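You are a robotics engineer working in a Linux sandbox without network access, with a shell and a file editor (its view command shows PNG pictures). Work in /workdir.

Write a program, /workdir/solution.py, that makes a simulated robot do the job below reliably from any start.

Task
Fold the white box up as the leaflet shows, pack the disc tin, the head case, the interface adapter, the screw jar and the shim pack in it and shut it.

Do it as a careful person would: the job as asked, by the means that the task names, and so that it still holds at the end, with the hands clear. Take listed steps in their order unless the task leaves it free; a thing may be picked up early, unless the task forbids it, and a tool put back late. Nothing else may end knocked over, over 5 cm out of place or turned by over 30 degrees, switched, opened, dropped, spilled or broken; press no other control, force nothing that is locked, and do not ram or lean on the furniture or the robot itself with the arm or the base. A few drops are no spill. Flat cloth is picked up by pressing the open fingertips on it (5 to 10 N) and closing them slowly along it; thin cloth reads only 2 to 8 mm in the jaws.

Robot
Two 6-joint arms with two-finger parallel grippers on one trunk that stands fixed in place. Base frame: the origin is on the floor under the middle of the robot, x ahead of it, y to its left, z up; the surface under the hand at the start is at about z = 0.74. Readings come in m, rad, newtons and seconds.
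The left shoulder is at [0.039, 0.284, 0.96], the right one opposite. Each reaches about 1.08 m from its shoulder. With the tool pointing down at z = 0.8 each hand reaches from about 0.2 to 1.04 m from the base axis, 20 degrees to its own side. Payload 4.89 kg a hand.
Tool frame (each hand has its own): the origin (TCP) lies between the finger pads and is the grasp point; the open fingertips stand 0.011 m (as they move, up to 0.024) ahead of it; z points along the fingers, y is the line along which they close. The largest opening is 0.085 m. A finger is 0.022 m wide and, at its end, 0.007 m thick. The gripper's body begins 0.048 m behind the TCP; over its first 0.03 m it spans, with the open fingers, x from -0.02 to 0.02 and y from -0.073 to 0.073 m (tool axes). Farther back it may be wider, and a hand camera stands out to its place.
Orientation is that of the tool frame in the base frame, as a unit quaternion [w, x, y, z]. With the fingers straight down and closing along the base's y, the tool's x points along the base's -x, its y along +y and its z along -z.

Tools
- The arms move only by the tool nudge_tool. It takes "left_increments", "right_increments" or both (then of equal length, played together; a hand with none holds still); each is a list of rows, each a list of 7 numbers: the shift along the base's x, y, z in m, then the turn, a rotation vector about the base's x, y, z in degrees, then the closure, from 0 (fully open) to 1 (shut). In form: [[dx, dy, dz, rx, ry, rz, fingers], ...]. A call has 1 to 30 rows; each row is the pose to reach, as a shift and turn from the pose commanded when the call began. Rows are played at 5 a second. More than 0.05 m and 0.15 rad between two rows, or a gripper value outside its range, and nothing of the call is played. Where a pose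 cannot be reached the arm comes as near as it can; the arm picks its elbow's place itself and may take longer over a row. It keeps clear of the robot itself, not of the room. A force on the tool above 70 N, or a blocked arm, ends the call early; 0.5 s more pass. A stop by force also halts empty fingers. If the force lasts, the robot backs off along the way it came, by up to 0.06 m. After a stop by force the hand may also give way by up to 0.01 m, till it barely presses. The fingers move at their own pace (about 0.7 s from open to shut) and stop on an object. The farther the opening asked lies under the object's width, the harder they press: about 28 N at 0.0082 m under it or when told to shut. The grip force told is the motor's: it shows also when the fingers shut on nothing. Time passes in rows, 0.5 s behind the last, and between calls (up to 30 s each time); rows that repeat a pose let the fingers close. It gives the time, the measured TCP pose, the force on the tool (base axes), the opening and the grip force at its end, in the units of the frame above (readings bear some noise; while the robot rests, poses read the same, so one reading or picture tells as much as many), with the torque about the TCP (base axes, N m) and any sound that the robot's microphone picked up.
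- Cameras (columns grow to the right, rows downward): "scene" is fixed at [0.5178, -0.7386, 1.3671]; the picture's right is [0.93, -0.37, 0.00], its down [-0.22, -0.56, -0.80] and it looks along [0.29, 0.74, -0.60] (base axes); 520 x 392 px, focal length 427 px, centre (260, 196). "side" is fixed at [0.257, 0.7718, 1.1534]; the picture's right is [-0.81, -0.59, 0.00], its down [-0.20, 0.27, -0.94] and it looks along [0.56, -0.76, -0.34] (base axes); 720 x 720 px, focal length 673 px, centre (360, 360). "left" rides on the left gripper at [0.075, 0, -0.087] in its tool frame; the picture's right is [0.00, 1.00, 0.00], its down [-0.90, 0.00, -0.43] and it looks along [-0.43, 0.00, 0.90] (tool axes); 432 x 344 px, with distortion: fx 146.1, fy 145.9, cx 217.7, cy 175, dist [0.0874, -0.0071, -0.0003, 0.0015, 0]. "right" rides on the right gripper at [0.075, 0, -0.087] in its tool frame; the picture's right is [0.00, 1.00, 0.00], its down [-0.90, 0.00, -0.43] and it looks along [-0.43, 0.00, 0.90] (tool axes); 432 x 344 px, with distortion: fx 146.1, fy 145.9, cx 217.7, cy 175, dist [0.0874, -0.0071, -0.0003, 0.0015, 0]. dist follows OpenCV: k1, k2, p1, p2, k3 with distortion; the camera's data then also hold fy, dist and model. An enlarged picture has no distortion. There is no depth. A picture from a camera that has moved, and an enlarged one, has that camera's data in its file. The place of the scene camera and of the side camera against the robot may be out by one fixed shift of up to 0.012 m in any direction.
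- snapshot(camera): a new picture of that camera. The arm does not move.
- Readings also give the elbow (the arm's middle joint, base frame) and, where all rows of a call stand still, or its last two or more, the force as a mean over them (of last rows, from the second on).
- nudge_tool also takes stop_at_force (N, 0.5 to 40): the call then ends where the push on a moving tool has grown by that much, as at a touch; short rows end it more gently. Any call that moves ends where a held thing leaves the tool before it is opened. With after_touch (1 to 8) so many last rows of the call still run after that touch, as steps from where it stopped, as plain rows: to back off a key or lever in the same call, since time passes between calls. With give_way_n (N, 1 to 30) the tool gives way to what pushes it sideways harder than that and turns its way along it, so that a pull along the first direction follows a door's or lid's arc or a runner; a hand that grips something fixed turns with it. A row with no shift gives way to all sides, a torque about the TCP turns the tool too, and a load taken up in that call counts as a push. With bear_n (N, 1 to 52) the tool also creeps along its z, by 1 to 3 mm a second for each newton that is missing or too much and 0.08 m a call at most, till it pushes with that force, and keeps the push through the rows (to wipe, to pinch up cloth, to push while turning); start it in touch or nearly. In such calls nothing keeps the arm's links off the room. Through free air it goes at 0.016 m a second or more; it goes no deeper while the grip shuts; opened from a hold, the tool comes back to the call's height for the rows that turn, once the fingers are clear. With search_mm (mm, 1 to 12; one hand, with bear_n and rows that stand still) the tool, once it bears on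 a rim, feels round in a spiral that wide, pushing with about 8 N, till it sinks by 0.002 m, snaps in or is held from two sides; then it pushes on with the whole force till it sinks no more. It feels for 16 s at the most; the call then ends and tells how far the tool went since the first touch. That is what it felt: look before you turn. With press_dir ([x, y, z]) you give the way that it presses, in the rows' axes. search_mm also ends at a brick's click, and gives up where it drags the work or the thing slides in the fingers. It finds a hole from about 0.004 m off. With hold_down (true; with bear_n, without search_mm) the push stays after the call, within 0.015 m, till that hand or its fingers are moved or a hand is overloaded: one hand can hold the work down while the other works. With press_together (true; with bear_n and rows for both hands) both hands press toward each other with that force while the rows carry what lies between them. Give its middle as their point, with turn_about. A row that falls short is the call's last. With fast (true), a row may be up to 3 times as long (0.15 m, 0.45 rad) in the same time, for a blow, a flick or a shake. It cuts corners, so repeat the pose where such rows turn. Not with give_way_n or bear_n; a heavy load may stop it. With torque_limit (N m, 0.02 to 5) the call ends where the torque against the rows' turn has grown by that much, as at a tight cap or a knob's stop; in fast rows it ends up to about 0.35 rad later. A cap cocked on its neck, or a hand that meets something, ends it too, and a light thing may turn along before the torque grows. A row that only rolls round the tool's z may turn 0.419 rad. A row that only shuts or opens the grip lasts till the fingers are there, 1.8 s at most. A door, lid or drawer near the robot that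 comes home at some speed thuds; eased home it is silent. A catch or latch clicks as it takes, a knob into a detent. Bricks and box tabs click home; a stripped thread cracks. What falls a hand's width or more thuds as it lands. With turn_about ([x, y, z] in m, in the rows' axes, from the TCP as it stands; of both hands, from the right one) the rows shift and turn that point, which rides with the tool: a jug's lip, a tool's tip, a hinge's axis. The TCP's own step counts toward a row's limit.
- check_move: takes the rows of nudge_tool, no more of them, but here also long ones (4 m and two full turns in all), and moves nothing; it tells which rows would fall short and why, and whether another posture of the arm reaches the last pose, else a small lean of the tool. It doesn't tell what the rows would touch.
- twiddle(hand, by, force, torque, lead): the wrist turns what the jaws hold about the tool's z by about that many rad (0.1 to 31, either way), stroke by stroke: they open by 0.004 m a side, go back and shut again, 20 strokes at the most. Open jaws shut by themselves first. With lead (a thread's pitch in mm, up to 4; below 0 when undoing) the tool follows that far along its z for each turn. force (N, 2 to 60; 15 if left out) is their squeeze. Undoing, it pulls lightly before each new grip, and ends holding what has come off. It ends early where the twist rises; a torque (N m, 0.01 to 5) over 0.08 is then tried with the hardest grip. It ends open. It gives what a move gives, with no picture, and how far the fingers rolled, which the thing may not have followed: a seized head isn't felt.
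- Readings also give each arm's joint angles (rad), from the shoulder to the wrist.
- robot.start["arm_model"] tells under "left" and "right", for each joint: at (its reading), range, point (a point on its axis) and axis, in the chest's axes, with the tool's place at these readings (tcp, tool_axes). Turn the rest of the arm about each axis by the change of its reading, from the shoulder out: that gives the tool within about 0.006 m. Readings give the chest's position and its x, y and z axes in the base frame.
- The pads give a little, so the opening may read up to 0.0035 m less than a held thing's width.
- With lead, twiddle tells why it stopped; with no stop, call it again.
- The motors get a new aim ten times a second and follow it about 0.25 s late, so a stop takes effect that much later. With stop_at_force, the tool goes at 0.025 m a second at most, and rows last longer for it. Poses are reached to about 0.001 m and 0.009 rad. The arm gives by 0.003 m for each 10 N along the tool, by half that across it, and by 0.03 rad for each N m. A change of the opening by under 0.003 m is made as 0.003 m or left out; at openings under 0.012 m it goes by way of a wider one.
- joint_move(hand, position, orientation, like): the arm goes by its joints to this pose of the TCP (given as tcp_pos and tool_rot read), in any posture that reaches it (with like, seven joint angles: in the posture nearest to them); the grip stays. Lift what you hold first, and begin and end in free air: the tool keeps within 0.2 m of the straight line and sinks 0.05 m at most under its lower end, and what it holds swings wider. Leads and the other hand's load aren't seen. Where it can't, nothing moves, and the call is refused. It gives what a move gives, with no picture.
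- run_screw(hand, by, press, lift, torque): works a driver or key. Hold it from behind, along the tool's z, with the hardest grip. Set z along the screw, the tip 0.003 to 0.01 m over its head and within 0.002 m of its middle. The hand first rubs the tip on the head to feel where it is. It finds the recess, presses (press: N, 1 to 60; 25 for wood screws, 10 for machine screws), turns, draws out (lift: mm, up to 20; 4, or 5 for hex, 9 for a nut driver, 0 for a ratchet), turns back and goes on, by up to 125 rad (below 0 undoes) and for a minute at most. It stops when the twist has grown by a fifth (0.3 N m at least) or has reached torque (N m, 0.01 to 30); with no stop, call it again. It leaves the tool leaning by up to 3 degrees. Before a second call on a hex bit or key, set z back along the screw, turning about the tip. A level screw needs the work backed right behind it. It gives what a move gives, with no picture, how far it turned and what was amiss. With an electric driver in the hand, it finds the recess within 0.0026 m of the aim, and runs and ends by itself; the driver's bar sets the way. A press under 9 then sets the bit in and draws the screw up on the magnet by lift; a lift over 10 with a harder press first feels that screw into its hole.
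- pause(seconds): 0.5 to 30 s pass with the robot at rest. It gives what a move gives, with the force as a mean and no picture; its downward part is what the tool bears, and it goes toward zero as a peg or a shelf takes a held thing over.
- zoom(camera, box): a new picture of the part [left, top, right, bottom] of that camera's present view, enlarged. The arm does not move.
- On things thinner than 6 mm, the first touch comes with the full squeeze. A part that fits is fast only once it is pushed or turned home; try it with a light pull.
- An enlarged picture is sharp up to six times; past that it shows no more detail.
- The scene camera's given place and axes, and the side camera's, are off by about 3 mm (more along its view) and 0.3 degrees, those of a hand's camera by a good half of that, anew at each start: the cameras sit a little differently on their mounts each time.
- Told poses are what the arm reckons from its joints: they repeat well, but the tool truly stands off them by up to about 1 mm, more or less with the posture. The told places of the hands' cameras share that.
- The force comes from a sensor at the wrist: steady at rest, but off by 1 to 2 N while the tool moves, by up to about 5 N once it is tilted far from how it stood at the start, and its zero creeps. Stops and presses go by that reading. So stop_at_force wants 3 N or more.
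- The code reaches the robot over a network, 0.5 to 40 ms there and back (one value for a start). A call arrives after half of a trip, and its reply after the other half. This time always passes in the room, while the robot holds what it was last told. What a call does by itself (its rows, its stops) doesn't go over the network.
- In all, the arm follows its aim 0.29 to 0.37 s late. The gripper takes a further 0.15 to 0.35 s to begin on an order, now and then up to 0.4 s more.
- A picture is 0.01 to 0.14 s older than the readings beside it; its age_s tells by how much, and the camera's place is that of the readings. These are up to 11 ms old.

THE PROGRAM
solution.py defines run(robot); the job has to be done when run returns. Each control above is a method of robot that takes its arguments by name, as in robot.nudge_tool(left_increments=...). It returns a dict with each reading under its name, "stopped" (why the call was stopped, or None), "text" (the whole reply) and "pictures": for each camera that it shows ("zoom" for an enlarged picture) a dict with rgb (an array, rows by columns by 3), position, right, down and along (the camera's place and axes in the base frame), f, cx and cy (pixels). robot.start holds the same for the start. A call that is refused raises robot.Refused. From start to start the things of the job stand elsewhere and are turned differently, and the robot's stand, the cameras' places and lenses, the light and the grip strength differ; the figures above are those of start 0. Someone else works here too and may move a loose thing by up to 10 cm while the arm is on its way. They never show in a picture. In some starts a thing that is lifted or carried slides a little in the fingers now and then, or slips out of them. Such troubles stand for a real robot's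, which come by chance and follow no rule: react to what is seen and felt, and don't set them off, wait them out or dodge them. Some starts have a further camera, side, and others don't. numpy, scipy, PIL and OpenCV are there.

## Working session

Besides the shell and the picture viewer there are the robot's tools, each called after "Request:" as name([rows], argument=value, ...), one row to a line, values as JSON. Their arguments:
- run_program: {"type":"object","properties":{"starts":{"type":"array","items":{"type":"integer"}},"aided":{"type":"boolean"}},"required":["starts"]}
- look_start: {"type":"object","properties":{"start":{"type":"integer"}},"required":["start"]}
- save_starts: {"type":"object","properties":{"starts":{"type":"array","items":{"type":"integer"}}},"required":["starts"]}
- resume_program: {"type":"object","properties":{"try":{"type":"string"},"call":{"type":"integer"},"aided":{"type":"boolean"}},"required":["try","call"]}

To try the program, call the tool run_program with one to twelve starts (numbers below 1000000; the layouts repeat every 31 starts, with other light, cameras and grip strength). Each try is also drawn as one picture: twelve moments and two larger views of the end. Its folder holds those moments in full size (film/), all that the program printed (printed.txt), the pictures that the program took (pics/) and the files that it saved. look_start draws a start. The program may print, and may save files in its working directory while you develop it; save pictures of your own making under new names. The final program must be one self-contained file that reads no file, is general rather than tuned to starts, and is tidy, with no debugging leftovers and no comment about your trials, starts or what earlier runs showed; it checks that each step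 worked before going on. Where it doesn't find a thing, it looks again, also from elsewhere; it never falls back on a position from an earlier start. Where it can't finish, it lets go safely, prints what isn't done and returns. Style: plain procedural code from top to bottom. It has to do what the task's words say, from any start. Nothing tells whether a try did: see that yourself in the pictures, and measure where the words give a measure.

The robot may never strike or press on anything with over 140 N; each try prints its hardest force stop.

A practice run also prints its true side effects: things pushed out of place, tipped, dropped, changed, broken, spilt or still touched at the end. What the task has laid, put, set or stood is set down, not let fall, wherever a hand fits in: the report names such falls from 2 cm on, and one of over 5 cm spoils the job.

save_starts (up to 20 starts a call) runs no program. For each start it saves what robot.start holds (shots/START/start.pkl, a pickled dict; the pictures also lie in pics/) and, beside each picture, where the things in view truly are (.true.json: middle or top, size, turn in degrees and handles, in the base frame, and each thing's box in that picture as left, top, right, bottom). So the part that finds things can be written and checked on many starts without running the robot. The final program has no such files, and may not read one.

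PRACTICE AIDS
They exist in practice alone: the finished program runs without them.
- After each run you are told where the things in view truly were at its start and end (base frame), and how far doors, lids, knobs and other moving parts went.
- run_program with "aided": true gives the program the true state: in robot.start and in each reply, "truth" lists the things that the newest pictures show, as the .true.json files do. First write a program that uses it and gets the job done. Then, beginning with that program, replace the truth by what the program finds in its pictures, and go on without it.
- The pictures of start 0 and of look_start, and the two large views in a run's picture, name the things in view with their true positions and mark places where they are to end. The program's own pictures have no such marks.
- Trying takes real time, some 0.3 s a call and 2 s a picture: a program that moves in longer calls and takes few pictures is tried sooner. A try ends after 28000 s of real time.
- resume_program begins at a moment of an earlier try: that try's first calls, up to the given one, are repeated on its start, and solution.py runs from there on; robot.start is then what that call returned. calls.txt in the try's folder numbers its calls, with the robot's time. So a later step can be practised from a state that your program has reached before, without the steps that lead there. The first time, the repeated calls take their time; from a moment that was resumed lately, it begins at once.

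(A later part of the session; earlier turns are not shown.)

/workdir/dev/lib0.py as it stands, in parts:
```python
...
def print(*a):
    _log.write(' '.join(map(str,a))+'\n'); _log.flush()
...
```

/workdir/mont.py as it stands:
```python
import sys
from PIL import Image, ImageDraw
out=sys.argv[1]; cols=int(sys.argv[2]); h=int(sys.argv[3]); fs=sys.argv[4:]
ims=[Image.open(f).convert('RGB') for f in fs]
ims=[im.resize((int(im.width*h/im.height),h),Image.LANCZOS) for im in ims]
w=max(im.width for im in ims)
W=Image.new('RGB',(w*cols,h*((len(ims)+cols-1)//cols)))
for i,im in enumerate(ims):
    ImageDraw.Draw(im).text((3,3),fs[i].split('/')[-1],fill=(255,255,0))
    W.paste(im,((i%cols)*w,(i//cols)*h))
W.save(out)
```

```bash
cd /workdir; for d in $(ls -d runs/* | tail -1); do cat $d/log.txt | cut -c1-300; done; python3 mont.py m.png 3 450 $d/pics/*zoom.png
```

```text
  # 2 ['left hand out of reach, approached as far as the arm can: row 9 (row 9: joint 3 at its end (1 is at the shoulder); short by 0.021 m and 0.105 rad)']
[3] seesaw  l p[133 120 116] F[ 1.2 -0.8  2.7] r p[-115    2   17] F[ 1.4 -0.6  1.7] ([0.646, 0.05, 0.759], -1.0, 15) 
  # 6 ['left hand out of reach, approached as far as the arm can: row 1 (row 1: joint 3 at its end (1 is at the shoulder); short by 0.013 m and 0.052 rad)']
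[6] under  l p[133 119 115] F[ 1.4 -1.1  2.5] r p[-115    2   17] F[ 0.9 -0.4  1.6] ([0.646, 0.05, 0.759], -1.0, 15) 
[7] released  l p[133 119 115] F[ 1.2 -1.1  2.8] r p[-115    2   47] F[ 1.2 -1.   0.8] ([0.648, 0.05, 0.741], -1.0, 0) 
[10] held  l p[133 119 115] F[ 1.7 -1.3  2.4] r p[ -4 -43  29] F[-4.1 -2.3 20. ] ([0.648, 0.05, 0.741], -1.0, 0) 
  # 12 ['left hand out of reach, approached as far as the arm can: row 1 (row 1: joint 3 at its end (1 is at the shoulder); short by 0.006 m and 0.035 rad)']
[12] fold 60  l p[131 117 112] F[ 1.7 -0.9  3.2] ([0.648, 0.05, 0.741], -1.0, 0) 
  # 13 ['left hand out of reach, approached as far as the arm can: row 1 (row 1: joint 3 at its end (1 is at the shoulder); short by 0.011 m and 0.052 rad)']
[13] back  l p[130 115 109] F[ 1.4 -0.6  2.7] ([0.648, 0.05, 0.741], -1.0, 0) 
  # 14 ['left hand out of reach, approached as far as the arm can: row 1 (row 1: joint 3 at its end (1 is at the shoulder); short by 0.006 m and 0.035 rad)']
[14] fold 80  l p[130 113 106] F[ 1.9 -1.1  2.7] ([0.648, 0.05, 0.741], -1.0, 0) 
  # 15 ['left hand out of reach, approached as far as the arm can: row 1 (row 1: joint 3 at its end (1 is at the shoulder); short by 0.011 m and 0.052 rad)']
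[15] back  l p[128 110 104] F[ 1.8 -0.5  2.9] ([0.648, 0.05, 0.741], -1.0, 0) 
  # 16 ['left hand out of reach, approached as far as the arm can: row 1 (row 1: joint 3 at its end (1 is at the shoulder); short by 0.007 m and 0.035 rad)']
[16] fold 95  l p[128 108 102] F[ 1.2 -1.2  2.7] ([0.648, 0.05, 0.741], -1.0, 0) 
  # 17 ['left hand out of reach, approached as far as the arm can: row 1 (row 1: joint 3 at its end (1 is at the shoulder); short by 0.011 m and 0.052 rad)']
[17] back  l p[127 106  99] F[ 1.1 -0.7  2.9] ([0.648, 0.05, 0.741], -1.0, 0) 
  # 18 ['left hand out of reach, approached as far as the arm can: row 1 (row 1: joint 3 at its end (1 is at the shoulder); short by 0.008 m and 0.035 rad)']
[18] fold 105  l p[126 104  97] F[ 2.  -0.6  2.8] ([0.648, 0.05, 0.741], -1.0, 0) 
  # 19 ['left hand out of reach, approached as far as the arm can: row 1 (row 1: joint 3 at its end (1 is at the shoulder); short by 0.01 m and 0.052 rad)']
[19] back  l p[125 102  94] F[ 1.1 -0.9  2.2] ([0.648, 0.05, 0.741], -1.0, 0) 
  # 20 ['left hand out of reach, approached as far as the arm can: row 1 (row 1: joint 3 at its end (1 is at the shoulder); short by 0.008 m and 0.035 rad)']
[20] fold 115  l p[124 101  94] F[ 1.2 -1.   2.6] ([0.648, 0.05, 0.741], -1.0, 0) 
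  # 21 ['left hand out of reach, approached as far as the arm can: row 1 (row 1: joint 3 at its end (1 is at the shoulder); short by 0.011 m and 0.052 rad)']
[21] back  l p[122  98  91] F[ 1.  -0.8  2.5] ([0.648, 0.05, 0.741], -1.0, 0) 
  # 22 ['left hand out of reach, approached as far as the arm can: row 1 (row 1: joint 3 at its end (1 is at the shoulder); short by 0.007 m and 0.035 rad)']
[22] fold 125  l p[122  96  90] F[ 1.1 -1.   2.9] ([0.649, 0.05, 0.741], -1.0, 0) 
  # 23 ['left hand out of reach, approached as far as the arm can: row 1 (row 1: joint 3 at its end (1 is at the shoulder); short by 0.01 m and 0.052 rad)']
[23] back  l p[120  94  88] F[ 1.8 -0.8  2.6] ([0.649, 0.05, 0.741], -1.0, 0) 
[24] later  l p[120  94  88] F[ 1.6 -1.   2.5] r p[ -4 -43  29] F[-3.  -2.  19.5] ([0.649, 0.05, 0.741], -1.0, 0) 
```

View /workdir/m.png

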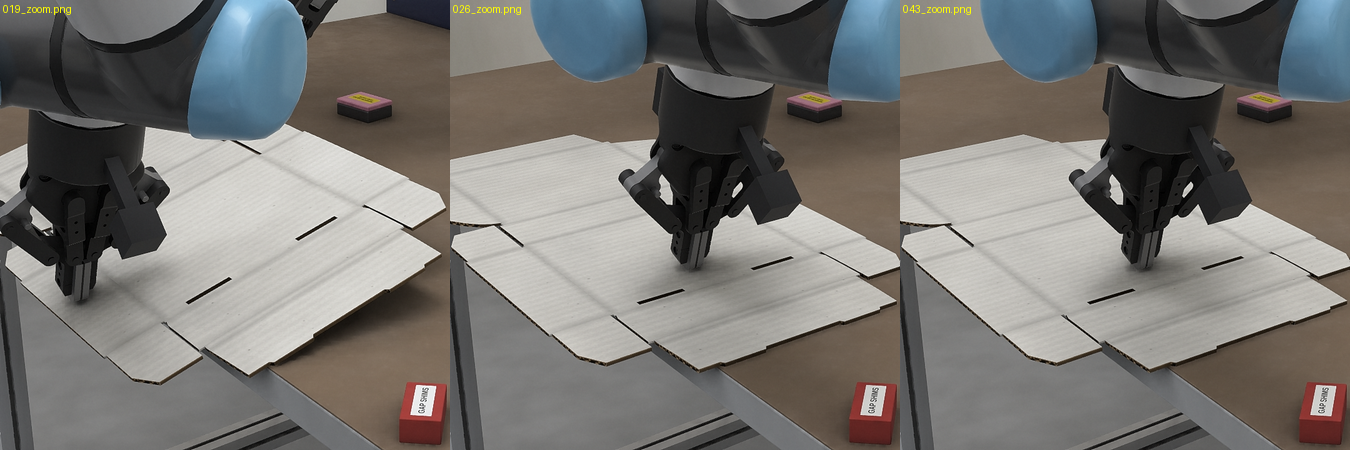

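```bash
cd /workdir; cat dev/lib0.py; cat dev/e11.py; cat mk.sh; ls runs; ls dev
```

```text
import numpy as np, cv2, time
from scipy.spatial.transform import Rotation as Rot
HANDS=('left','right')
S={}
np.set_printoptions(suppress=True)
_log=open('log.txt','w')
def print(*a):
    _log.write(' '.join(map(str,a))+'\n'); _log.flush()
def quatR(q): return Rot.from_quat([q[1],q[2],q[3],q[0]]).as_matrix()
def Rquat(R):
    q=Rot.from_matrix(R).as_quat(); return [float(q[3]),float(q[0]),float(q[1]),float(q[2])]
def rv(v): return Rot.from_rotvec(np.asarray(v,float)).as_matrix()
def Rx(a): return rv([np.radians(a),0,0])
def Ry(a): return rv([0,np.radians(a),0])
def Rz(a): return rv([0,0,np.radians(a)])
DOWN=np.diag([-1.,1,-1])
def init(robot):
    S['robot']=robot; S['r']=robot.start; S['cmd']={}; S['grip']={}; S['truth']={}; S['n']=0
    for h in HANDS:
        S['cmd'][h]=pose(h); S['grip'][h]=float(np.clip(1-robot.start[h+'_opening']/0.085,0,1)) if robot.start[h+'_opening']>0.006 else 1.0
    note(robot.start)
def note(r):
    S['n']+=1
    if 'left_tcp_pos' in r: S['r']=r
    for t in r.get('truth',[]): S['truth'][t['name']]=t; t['n']=S['n']
    return r
def pose(h):
    r=S['r']; return np.array(r[h+'_tcp_pos'],float),quatR(r[h+'_tool_rot'])
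def force(h): return np.array(S['r'][h+'_ft_force'],float)
def sync(h): S['cmd'][h]=pose(h)
def play(paths,v=0.045,w=0.145,**kw):
    """paths: hand -> list of (p,R,grip) waypoints (equal length)"""
    for h in paths: sync(h)
    hs=list(paths); n=len(paths[hs[0]]); rows={h:[] for h in hs}
    prev={h:(*S['cmd'][h],S['grip'][h]) for h in hs}
    for i in range(n):
        k=1; nxt={}
        for h in hs:
            p,R,g=paths[h][i]
            p=prev[h][0] if p is None else np.asarray(p,float); R=prev[h][1] if R is None else R; g=prev[h][2] if g is None else g
            nxt[h]=(p,R,g)
            k=max(k,int(np.ceil(np.linalg.norm(p-prev[h][0])/v-1e-6)),int(np.ceil(Rot.from_matrix(R@prev[h][1].T).magnitude()/w-1e-6)))
        for h in hs:
            d=Rot.from_matrix(nxt[h][1]@prev[h][1].T).as_rotvec()
            for j in range(1,k+1):
                t=j/k; rows[h].append((prev[h][0]+t*(nxt[h][0]-prev[h][0]),rv(d*t)@prev[h][1],nxt[h][2]))
        prev=nxt
    N=len(rows[hs[0]]); i=0
    while i<N:
        m=min(30,N-i)
        args={}
        while True:
            if all(Rot.from_matrix(x[1]@S['cmd'][h][1].T).magnitude()<2.9 for h in hs for x in rows[h][i:i+m]): break
            m-=1
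        for h in hs:
            p0,R0=S['cmd'][h]
            args[h+'_increments']=[[*map(float,p-p0),*map(float,np.degrees(Rot.from_matrix(R@R0.T).as_rotvec())),float(g)] for p,R,g in rows[h][i:i+m]]
        r=note(S['robot'].nudge_tool(**args,**kw))
        for h in hs:
            S['cmd'][h]=rows[h][i+m-1][:2]; S['grip'][h]=rows[h][i+m-1][2]
        extra=[l for l in r['text'].split('\n') if not l.startswith(('time_s','left_','right_','chest','left joints','right joints'))]
        if (r['stopped'] or extra) and 'as much as was asked' not in str(r['stopped']): print('  #',S['n']-1,str(extra)[:250])
        if r['stopped'] or 'bear_n' in kw:
            for h in hs: sync(h)
            if r['stopped']: return r
        i+=m
    return r
def move(h,p=None,R=None,g=None,**kw): return play({h:[(p,R,g)]},**kw)
def snap(c): return note(S['robot'].snapshot(camera=c))['pictures'][c]
def zoom(c,box): return note(S['robot'].zoom(camera=c,box=[int(b) for b in box]))['pictures']['zoom']
def project(pic,P):
    d=np.asarray(P,float)-pic['position']; z=d@pic['along']; x=d@pic['right']/z; y=d@pic['down']/z
    if pic.get('dist') is not None:
        k1,k2,p1,p2,k3=pic['dist']; r2=x*x+y*y; s=1+k1*r2+k2*r2**2+k3*r2**3
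        x,y=x*s+2*p1*x*y+p2*(r2+2*x*x),y*s+p1*(r2+2*y*y)+2*p2*x*y
    return np.stack([pic['f']*x+pic['cx'],pic.get('fy',pic['f'])*y+pic['cy']],-1)
def zoomat(c,P,size):
    pic={k:np.array(v) if isinstance(v,list) else v for k,v in S['cams'][c].items()}
    u=project(pic,P); r=size/2*pic['f']/np.linalg.norm(np.asarray(P)-pic['position']); H,W=pic['rgb'].shape[:2]
    return zoom(c,[max(0,u[0]-r*W/H),max(0,u[1]-r),min(W,u[0]+r*W/H),min(H,u[1]+r)])
def boxframe():
    b=S['truth']['white box']; c=np.array(b['centre'],float); c[2]=0.74
    return c,Rz(b['yaw'])
def angles():
    T=S['truth']; b=T['white box']
    return str((b['centre'],b['yaw'],b['tilt']))+' '+', '.join('%s %.0f%s'%(''.join(w[0].upper()+w[1:2] for w in n[10:].split()),t['now'],'' if t['n']==S['n'] else '?') for n,t in sorted(T.items()) if 'now' in t and abs(t['now'])>1.9)
def ik(h,p,R):
    """joint angles (6) in the starting posture and the stretch of the arm (1 = straight)"""
    s=1 if h=='left' else -1
    W=np.asarray(p,float)-0.242*R[:,2]-[0.06,0.42*s,0.96]
    d=np.hypot(W[0],W[1]); phi=np.arctan2(W[1],W[0])+s*np.arcsin(min(1,0.134/d))
    u=np.array([np.cos(phi),np.sin(phi),0]); n=np.array([-u[1],u[0],0])
    a5=np.cross(R[:,2],n); sn=np.linalg.norm(a5); a5/=sn
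    P=W-0.1*a5; r,z=P@u,P[2]; D=np.hypot(r,z)
    el=np.arccos(np.clip((D*D-0.425**2-0.392**2)/(2*0.425*0.392),-1,1))
    q2=np.arctan2(r,z)-np.arctan2(0.392*np.sin(el),0.425+0.392*np.cos(el))
    q4=q2+el+np.arctan2(a5[2],a5@u)
    q5=np.arccos(np.clip(-s*R[:,2]@n,-1,1))
    q6=s*np.arctan2(np.cross(-a5,R[:,0])@(-R[:,2]),-a5@R[:,0])
    return np.array([-s*phi,q2,el,q4,q5,q6]),D/0.817
def touch(h,d,dist,f=4,v=0.004):
    p,R=pose(h)
    return move(h,p+np.asarray(d,float)*dist,None,None,v=v,stop_at_force=f)
def bear(h,f,n=6,**kw):
    p,R=pose(h)
    return play({h:[(p,R,None)]*n},bear_n=f,**kw)
def show(tag,h=None):
    s='[%d] %s '%(S['n']-1,tag)
    for k in ([h] if h else HANDS): s+=' %s p%s F%s'%(k[0],np.round(S['Rb'].T@(pose(k)[0]-S['c'])*1000).astype(int),np.round(S['Rb'].T@force(k),1))
    print(s,angles())

UP=np.array([0,0,1.])
def unit(v): v=np.asarray(v,float); return v/np.linalg.norm(v)
def orient(z,x):
    z=unit(z); x=unit(np.asarray(x,float)-z*(z@x)); return np.stack([x,np.cross(z,x),z],1)
def lean(az,tilt,cam=1):
    """wrist displaced toward azimuth az (box frame); cam=1: camera on the upper side"""
    u=np.array([np.cos(np.radians(az)),np.sin(np.radians(az)),0]); a=np.radians(tilt)
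    return orient(-u*np.sin(a)-UP*np.cos(a),cam*(-u*np.cos(a)+UP*np.sin(a)))
def at(P,R,pt=(0,0,24),g=None):
    """waypoint that puts the tool point pt (mm) on the box-frame point P (mm)"""
    return S['c']+S['Rb']@(np.asarray(P,float)-R@np.asarray(pt,float))/1000,S['Rb']@R,g
def rel(h,d,g=None): return pose(h)[0]+S['Rb']@np.asarray(d,float)/1000,None,g
def reframe(): S['c'],S['Rb']=boxframe()
def look(cam,P=(0,0,30),size=0.35):
    if cam not in S['cams']: S['cams'][cam]=snap(cam)
    zoomat(cam,S['c']+S['Rb']@np.array(P)/1000,size)
def hold(h,P,R,f=20,g=1):
    low=(11*np.sign(-R[2,0]) if abs(R[2,0])>0.02 else 0,0,24)
    play({h:[at(np.add(P,[0,0,70]),R,low,g),at(np.add(P,[0,0,22]),R,low,g)]})
    play({h:[at(np.add(P,[0,0,1]),R,low,g)]},v=0.006)
    bear(h,f,n=4,hold_down=True,press_dir=[0,0,-1])
def corner(H,u,L,th,tilt,s=12.5):
    t=np.radians(th); a=np.radians(tilt); e=u*np.cos(t)+UP*np.sin(t); n=u*np.sin(t)-UP*np.cos(t)
    return np.asarray(H,float)+L*e+1.5*n-s*(e if th>90-tilt else u*np.sin(a)+UP*np.cos(a))
def run(robot):
    init(robot); S['cams']={}; reframe()
    play({'left':[rel('left',[0,8,0]),rel('left',[0,8,100],1)],'right':[rel('right',[0,-8,0]),rel('right',[0,-8,100],1)]},v=0.03)
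    reframe(); X=np.array([1.,0,0])
    RA=lean(-90,20,-1); RB=lean(0,45,1); cb=(11,0,24)
    play({'right':[at([-115,0,90],RA),at([-115,0,12],RA,(11,0,24))],'left':[at([175,30,110],RB,cb),at([160,30,40],RB,cb)]})
    play({'right':[at([-115,0,-9],RA,(11,0,24))]},v=0.005); show('seesaw')
    look('side')
    play({'left':[at([150,30,18],RB,cb),at([115,30,18],RB,cb)]},v=0.015); show('under')
    play({'right':[at([-115,0,20],RA,(11,0,24))]},v=0.006); show('released')
    hold('right',[-5,-45,3],RA); show('held'); look('side')
    H=[86.5,30,1.5]; th=36
    for to in (60,80,95,105,115,125):
        play({'left':[at(corner(H,X,48.2,a,45),RB,cb) for a in np.arange(th,to+1,4)]+[at(corner(H,X,48.2,to,45),RB,cb)]},v=0.01); show('fold %d'%to,'left')
        th=max(45,to-45)
        play({'left':[at(corner(H,X,48.2,th,45),RB,cb)]},v=0.015); show('back','left')
    note(robot.pause(seconds=6)); show('later')
    look('side')
#!/bin/bash
cd /workdir/dev; cat "$@" > ../solution.py; python3 -m py_compile ../solution.py
003_start0
004_start1
005_start1
006_start1
007_start1
008_start1
008_start22
009_start1
009_start22
010_start1
011_start23
012_start23
013_start1
014_start1
e1.py
e10.py
e11.py
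e2.py
e3.py
e4.py
e5.py
e6.py
e7.py
e8.py
e9.py
lib0.py
```

View /workdir/start0/pics/000_scene.png

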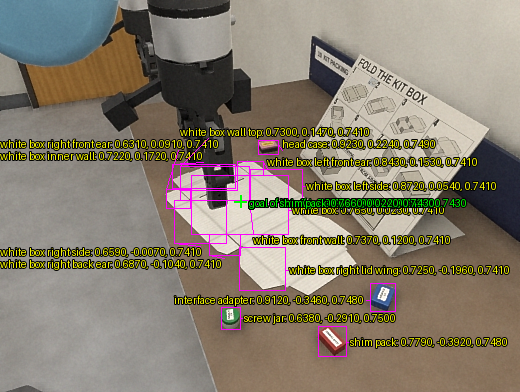

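```bash
cd /workdir; ls runs/014_start1 runs/014_start1/pics runs/014_start1/film runs/003_start0/pics runs/004_start1/pics; cat runs/014_start1/log.txt; cat runs/013_start1/calls.txt | head -20; cat dev/e10.py
```

```text
runs/003_start0/pics:
000_left.json
000_left.png
000_right.json
000_right.png
000_scene.json
000_scene.png
000_side.json
000_side.png
001_zoom.json
001_zoom.png
002_zoom.json
002_zoom.png
003_zoom.json
003_zoom.png
004_zoom.json
004_zoom.png
005_zoom.json
005_zoom.png

runs/004_start1/pics:
000_left.json
000_left.png
000_right.json
000_right.png
000_scene.json
000_scene.png
000_side.json
000_side.png
003_zoom.json
003_zoom.png
005_zoom.json
005_zoom.png
008_zoom.json
008_zoom.png
012_zoom.json
012_zoom.png
014_zoom.json
014_zoom.png
017_zoom.json
017_zoom.png

runs/014_start1:
calls.txt
film
film.png
log.txt
pics
printed.txt
solution.py

runs/014_start1/film:
00_0s.png
01_6s.png
02_11s.png
03_11s.png
04_17s.png
05_25s.png
06_31s.png
07_36s.png
08_41s.png
09_41s.png
10_49s.png
11_49s.png

runs/014_start1/pics:
018_side.json
018_side.png
019_zoom.json
019_zoom.png
026_zoom.json
026_zoom.png
043_zoom.json
043_zoom.png
  # 2 ['left hand out of reach, approached as far as the arm can: row 9 (row 9: joint 3 at its end (1 is at the shoulder); short by 0.021 m and 0.105 rad)']
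[3] seesaw  l p[133 120 116] F[ 1.2 -0.8  2.7] r p[-115    2   17] F[ 1.4 -0.6  1.7] ([0.646, 0.05, 0.759], -1.0, 15) 
  # 6 ['left hand out of reach, approached as far as the arm can: row 1 (row 1: joint 3 at its end (1 is at the shoulder); short by 0.013 m and 0.052 rad)']
[6] under  l p[133 119 115] F[ 1.4 -1.1  2.5] r p[-115    2   17] F[ 0.9 -0.4  1.6] ([0.646, 0.05, 0.759], -1.0, 15) 
[7] released  l p[133 119 115] F[ 1.2 -1.1  2.8] r p[-115    2   47] F[ 1.2 -1.   0.8] ([0.648, 0.05, 0.741], -1.0, 0) 
[10] held  l p[133 119 115] F[ 1.7 -1.3  2.4] r p[ -4 -43  29] F[-4.1 -2.3 20. ] ([0.648, 0.05, 0.741], -1.0, 0) 
  # 12 ['left hand out of reach, approached as far as the arm can: row 1 (row 1: joint 3 at its end (1 is at the shoulder); short by 0.006 m and 0.035 rad)']
[12] fold 60  l p[131 117 112] F[ 1.7 -0.9  3.2] ([0.648, 0.05, 0.741], -1.0, 0) 
  # 13 ['left hand out of reach, approached as far as the arm can: row 1 (row 1: joint 3 at its end (1 is at the shoulder); short by 0.011 m and 0.052 rad)']
[13] back  l p[130 115 109] F[ 1.4 -0.6  2.7] ([0.648, 0.05, 0.741], -1.0, 0) 
  # 14 ['left hand out of reach, approached as far as the arm can: row 1 (row 1: joint 3 at its end (1 is at the shoulder); short by 0.006 m and 0.035 rad)']
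[14] fold 80  l p[130 113 106] F[ 1.9 -1.1  2.7] ([0.648, 0.05, 0.741], -1.0, 0) 
  # 15 ['left hand out of reach, approached as far as the arm can: row 1 (row 1: joint 3 at its end (1 is at the shoulder); short by 0.011 m and 0.052 rad)']
[15] back  l p[128 110 104] F[ 1.8 -0.5  2.9] ([0.648, 0.05, 0.741], -1.0, 0) 
  # 16 ['left hand out of reach, approached as far as the arm can: row 1 (row 1: joint 3 at its end (1 is at the shoulder); short by 0.007 m and 0.035 rad)']
[16] fold 95  l p[128 108 102] F[ 1.2 -1.2  2.7] ([0.648, 0.05, 0.741], -1.0, 0) 
  # 17 ['left hand out of reach, approached as far as the arm can: row 1 (row 1: joint 3 at its end (1 is at the shoulder); short by 0.011 m and 0.052 rad)']
[17] back  l p[127 106  99] F[ 1.1 -0.7  2.9] ([0.648, 0.05, 0.741], -1.0, 0) 
  # 18 ['left hand out of reach, approached as far as the arm can: row 1 (row 1: joint 3 at its end (1 is at the shoulder); short by 0.008 m and 0.035 rad)']
[18] fold 105  l p[126 104  97] F[ 2.  -0.6  2.8] ([0.648, 0.05, 0.741], -1.0, 0) 
  # 19 ['left hand out of reach, approached as far as the arm can: row 1 (row 1: joint 3 at its end (1 is at the shoulder); short by 0.01 m and 0.052 rad)']
[19] back  l p[125 102  94] F[ 1.1 -0.9  2.2] ([0.648, 0.05, 0.741], -1.0, 0) 
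  # 20 ['left hand out of reach, approached as far as the arm can: row 1 (row 1: joint 3 at its end (1 is at the shoulder); short by 0.008 m and 0.035 rad)']
[20] fold 115  l p[124 101  94] F[ 1.2 -1.   2.6] ([0.648, 0.05, 0.741], -1.0, 0) 
  # 21 ['left hand out of reach, approached as far as the arm can: row 1 (row 1: joint 3 at its end (1 is at the shoulder); short by 0.011 m and 0.052 rad)']
[21] back  l p[122  98  91] F[ 1.  -0.8  2.5] ([0.648, 0.05, 0.741], -1.0, 0) 
  # 22 ['left hand out of reach, approached as far as the arm can: row 1 (row 1: joint 3 at its end (1 is at the shoulder); short by 0.007 m and 0.035 rad)']
[22] fold 125  l p[122  96  90] F[ 1.1 -1.   2.9] ([0.649, 0.05, 0.741], -1.0, 0) 
  # 23 ['left hand out of reach, approached as far as the arm can: row 1 (row 1: joint 3 at its end (1 is at the shoulder); short by 0.01 m and 0.052 rad)']
[23] back  l p[120  94  88] F[ 1.8 -0.8  2.6] ([0.649, 0.05, 0.741], -1.0, 0) 
[24] later  l p[120  94  88] F[ 1.6 -1.   2.5] r p[ -4 -43  29] F[-3.  -2.  19.5] ([0.649, 0.05, 0.741], -1.0, 0) 
1 3.6 s nudge_tool
2 4.8 s nudge_tool
3 6.0 s nudge_tool
4 7.6 s nudge_tool
5 8.6 s nudge_tool
6 10.1 s nudge_tool
7 11.3 s nudge_tool
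8 12.7 s nudge_tool
9 15.7 s nudge_tool
10 15.7 s snapshot
def run(robot):
    init(robot); S['cams']=robot.start['pictures']
    c,Rb=boxframe(); S['c'],S['Rb']=c,Rb
    B=lambda x,y,z: c+Rb@np.array([x,y,z])/1000
    RL=Rb@Rz(-90)@DOWN; RR=Rb@Rz(90)@DOWN
    play({'left':[(B(0,285,120),RL,0),(B(0,285,20),RL,0)],'right':[(B(0,-155,120),RR,0),(B(0,-155,20),RR,0)]},v=0.045,w=0.145)
    for h in HANDS:
        bear(h,6,n=3,hold_down=True)
    show('hold')
    d=np.array([-0.03,0.03,0])
    play({h:[(S['cmd'][h][0]+d,None,None)] for h in HANDS},v=0.01); show('dragged')
    play({h:[(S['cmd'][h][0]+[0,0,0.015],None,None)] for h in HANDS},v=0.01)
    c,Rb=boxframe()
    play({'left':[(B(0,324,25),RL,0),(B(0,324,12),RL,0)],'right':[(B(0,-196,25),RR,0),(B(0,-196,12),RR,0)]},v=0.02)
    play({'left':[(B(0,318,12),RL,0)],'right':[(B(0,-190,12),RR,0)]},v=0.002); show('near')
    play({'left':[(None,None,None)]*4,'right':[(None,None,None)]*4},bear_n=4,press_together=True); show('clamped')
    c2=np.array([0.577+0.0615,0.05,0.74]); path={}
    for h in HANDS:
        p,R=S['cmd'][h]; q=Rb.T@(p-c)
        path[h]=[(c+(c2-c)*t+Rz(t*4)@Rb@q,Rz(t*4)@R,None) for t in np.linspace(0,1,12)]
    play(path,v=0.02); show('moved')
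    snap('side')
```

```bash
cd /workdir; python3 mont.py m.png 2 600 runs/003_start0/pics/00[1-4]_zoom.png; ls -la m.png; cat shots/1/pics/000_scene.true.json 2>/dev/null | head -c 3500; ls shots/1 shots/1/pics
```

```text
-rw-r--r-- 1 agent agent 2060477 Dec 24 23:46 m.png
{"time_s": 0.0, "things": [{"name": "white box", "centre": [0.762, -0.059, 0.741], "size": [0.173, 0.153, 0.003], "yaw": -4.0, "tilt": 0, "foot_top_z": [0.74, 0.743], "box": [240, 183, 326, 238]}, {"name": "disc tin", "centre": [0.851, 0.344, 0.748], "size": [0.053, 0.053, 0.017], "yaw": -104.0, "tilt": 0, "foot_top_z": [0.74, 0.757], "box": [147, 283, 172, 306]}, {"name": "white box inside", "top": [0.762, -0.057, 0.743], "size": [0.146, 0.116], "yaw": -4.0}, {"name": "head case", "centre": [0.949, 0.269, 0.749], "size": [0.048, 0.036, 0.018], "yaw": 97.0, "tilt": 0, "foot_top_z": [0.74, 0.758], "box": [135, 247, 159, 268]}, {"name": "interface adapter", "centre": [0.648, -0.348, 0.748], "size": [0.051, 0.032, 0.016], "yaw": -95.0, "tilt": 0, "foot_top_z": [0.74, 0.756], "box": [356, 159, 373, 173]}, {"name": "screw jar", "centre": [0.916, -0.324, 0.75], "size": [0.032, 0.032, 0.021], "yaw": 75.0, "tilt": 0, "foot_top_z": [0.74, 0.761], "box": [275, 138, 285, 149]}, {"name": "shim pack", "centre": [0.614, -0.242, 0.748], "size": [0.042, 0.024, 0.016], "yaw": 46.0, "tilt": 0, "foot_top_z": [0.74, 0.756], "box": [353, 182, 371, 194]}, {"name": "white box inner wall", "centre": [0.752, -0.214, 0.741], "handles": [[0.751, -0.229, 0.741]], "moves": "turns", "axis": [-1.0, 0.07, 0.0], "pivot": [0.753, -0.19, 0.741], "now": 0.0, "shut_open": [90.0, 0.0], "box": [283, 167, 342, 194]}, {"name": "white box wall top", "centre": [0.754, -0.187, 0.741], "moves": "turns", "axis": [-1.0, 0.07, 0.0], "pivot": [0.754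, -0.183, 0.741], "now": -0.0, "shut_open": [90.0, 0.0], "box": [282, 175, 335, 196]}, {"name": "white box front wall", "centre": [0.755, -0.16, 0.741], "moves": "turns", "axis": [-1.0, 0.07, 0.0], "pivot": [0.757, -0.136, 0.741], "now": -0.0, "shut_open": [90.0, 0.0], "box": [272, 175, 335, 205]}, {"name": "white box left front ear", "centre": [0.645, -0.154, 0.741], "handles": [[0.653, -0.177, 0.741]], "moves": "turns", "axis": [-1.0, 0.07, 0.0], "pivot": [0.646, -0.125, 0.741], "now": -0.0, "shut_open": [90.0, 0.0], "box": [327, 195, 348, 212]}, {"name": "white box right front ear", "centre": [0.866, -0.169, 0.741], "handles": [[0.86, -0.191, 0.741]], "moves": "turns", "axis": [-1.0, 0.07, 0.0], "pivot": [0.868, -0.14, 0.741], "now": -0.0, "shut_open": [90.0, 0.0], "box": [257, 170, 281, 184]}, {"name": "white box left lid wing", "centre": [0.676, 0.146, 0.741], "handles": [[0.663, 0.158, 0.741]], "moves": "turns", "axis": [0.07, 1.0, 0.0], "pivot": [0.694, 0.142, 0.741], "now": 0.0, "shut_open": [90.0, 0.0], "box": [253, 249, 288, 286]}, {"name": "white box left back ear", "centre": [0.659, 0.048, 0.741], "handles": [[0.67, 0.068, 0.741]], "moves": "turns", "axis": [1.0, -0.07, 0.0], "pivot": [0.656, 0.021, 0.741], "now": 0.0, "shut_open": [90.0, 0.0], "box": [286, 237, 313, 256]}, {"name": "white box left side", "centre": [0.652, -0.052, 0.741], "moves": "turns", "axis": [0.07, 1.0, 0.0], "pivot": [0.676, -0.053, 0.741], "now": 0.0, "shut_open": [90.0, 0.0], "box": [297, 206, 342, 245]}, {"name": "white box lid", "centre": [0.775, 0.137, 0.741], "moves": "turns", "axis": [1.0, -0.07, 0.0], "pivot": [0.771, 0.065, 0.741], "now": 0.0, "shut_open": [90.0, 0.0], "box": [194, 223, 284, 285]}]}shots/1:
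pics
start.pkl

shots/1/pics:
000_left.json
000_left.png
000_left.true.json
000_right.json
000_right.png
000_right.true.json
000_scene.json
000_scene.png
000_scene.true.json
000_side.json
000_side.png
000_side.true.json
```

View /workdir/m.png

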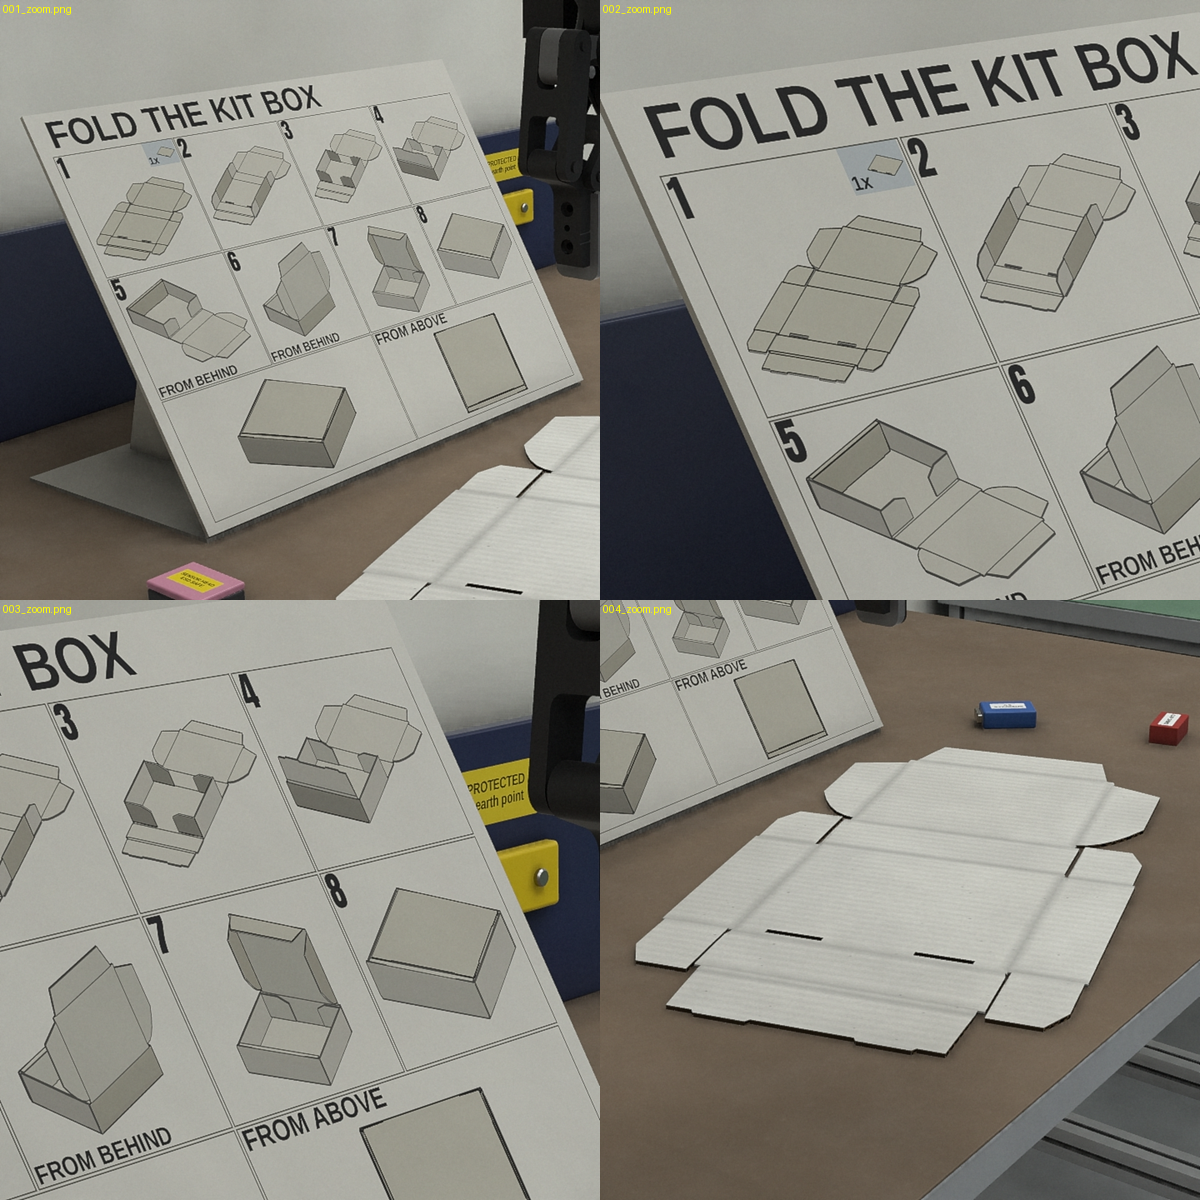

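```bash
cd /workdir; python3 -c "
import pickle
s=pickle.load(open('shots/1/start.pkl','rb'))
for j in s['arm_model']['left']['joints'] if 'joints' in s['arm_model']['left'] else s['arm_model']['left']: print(j)
print(s.keys())
"; cat runs/014_start1/calls.txt | tail -5; cat runs/014_start1/printed.txt | head -30
```

```text
at
range
point
axis
slides
tcp
tool_axes
dict_keys(['stopped', 'text', 'time_s', 'left_tcp_pos', 'left_tool_rot', 'left_ft_force', 'left_moment', 'left_opening', 'left_grip_force', 'left_joint angles', 'left_elbow', 'right_tcp_pos', 'right_tool_rot', 'right_ft_force', 'right_moment', 'right_opening', 'right_grip_force', 'right_joint angles', 'right_elbow', 'chest position', 'chest axes', 'pictures', 'arm_model'])
30 40.5 s nudge_tool
31 41.3 s nudge_tool
32 42.1 s nudge_tool
33 48.6 s pause
34 48.6 s zoom
```

```bash
cd /workdir; python3 -c "
import pickle
s=pickle.load(open('shots/1/start.pkl','rb'))
for h in ('left','right'):
  for k,v in s['arm_model'][h].items(): print(h,k,v)
print(s['text'][:1500])
"; python3 mont.py m.png 3 420 runs/014_start1/pics/0{19,26,43}_zoom.png
```

```text
left at [0.30002, 0.14539, 0.0, 1.57376, 1.71863, 1.57097, 0.30089]
left range [[-2.96706, 2.96706], [-1.65806, 1.95477], [0.0, 0.0], [0.03491, 2.86234], [-1.15192, 4.76475], [-2.96706, 2.96706], [-3.05433, 3.05433]]
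left point [[0.06, 0.42, 0.0], [0.0192, 0.2882, 0.0], [0.0192, 0.2882, 0.0], [0.1167, 0.3951, 0.4205], [0.4871, 0.2805, 0.3626], [0.4496, 0.1592, 0.3626], [0.5451, 0.1296, 0.2626]]
left axis [[0.0, 0.0, -1.0], [0.2956, 0.9553, 0.0], [0.0, 0.0, 0.0], [0.2956, 0.9553, 0.0], [-0.2956, -0.9553, 0.0], [0.9553, -0.2956, -0.0003], [0.0003, -0.0002, 1.0]]
left slides [False, False, False, False, False, False, False]
left tcp [0.545, 0.1297, 0.1205]
left tool_axes [[-1.0, -0.0007, 0.0003], [-0.0007, 1.0, 0.0002], [-0.0003, 0.0002, -1.0]]
right at [-0.10053, 0.37909, 0.0, 1.51163, 1.89194, 1.57359, -0.10123]
right range [[-2.96706, 2.96706], [-1.65806, 1.95477], [0.0, 0.0], [0.03491, 2.86234], [-1.15192, 4.76475], [-2.96706, 2.96706], [-3.05433, 3.05433]]
right point [[0.06, -0.42, 0.0], [0.0739, -0.2827, 0.0], [0.0739, -0.2827, 0.0], [0.2172, -0.4288, 0.3948], [0.5875, -0.4662, 0.2715], [0.6002, -0.3398, 0.2715], [0.6998, -0.3502, 0.1717]]
right axis [[0.0, 0.0, 1.0], [0.1004, 0.9949, 0.0], [0.0, 0.0, 0.0], [0.1004, 0.9949, 0.0], [-0.1004, -0.9949, 0.0], [-0.9949, 0.1004, -0.0012], [0.0009, -0.0029, -1.0]]
right slides [False, False, False, False, False, False, False]
right tcp [0.6999, -0.3506, 0.0296]
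right tool_axes [[-1.0, -0.0007, -0.0009], [-0.0007, 1.0, -0.0029], [0.0009, -0.0029, -1.0]]
time_s: 0.0
left_tcp_pos: [0.545, 0.1298, 1.0803]
left_tool_rot: [0.0, 0.0, 1.0, 0.0]
left_ft_force: [0.0, 0.0, 0.0]
left_moment: [0.0, 0.0, 0.0]
left_opening: 0.0851
left_grip_force: 0.0
left_joint angles: [0.3, 0.145, 0.0, 1.574, 1.719, 1.571, 0.3]
left_elbow: [0.117, 0.3951, 1.381]
right_tcp_pos: [0.7, -0.3506, 0.9895]
right_tool_rot: [0.001, 0.0, 1.0, -0.002]
right_ft_force: [0.0, 0.0, 0.0]
right_moment: [0.0, 0.0, 0.0]
right_opening: 0.0851
right_grip_force: 0.1
right_joint angles: [-0.101, 0.379, 0.0, 1.511, 1.892, 1.574, -0.101]
right_elbow: [0.2171, -0.429, 1.355]
chest position: [0.0001, 0.0001, 0.9598]
chest axes: [[1.0, 0.0, 0.0], [0.0, 1.0, 0.0], [0.0, 0.0, 1.0]]
```

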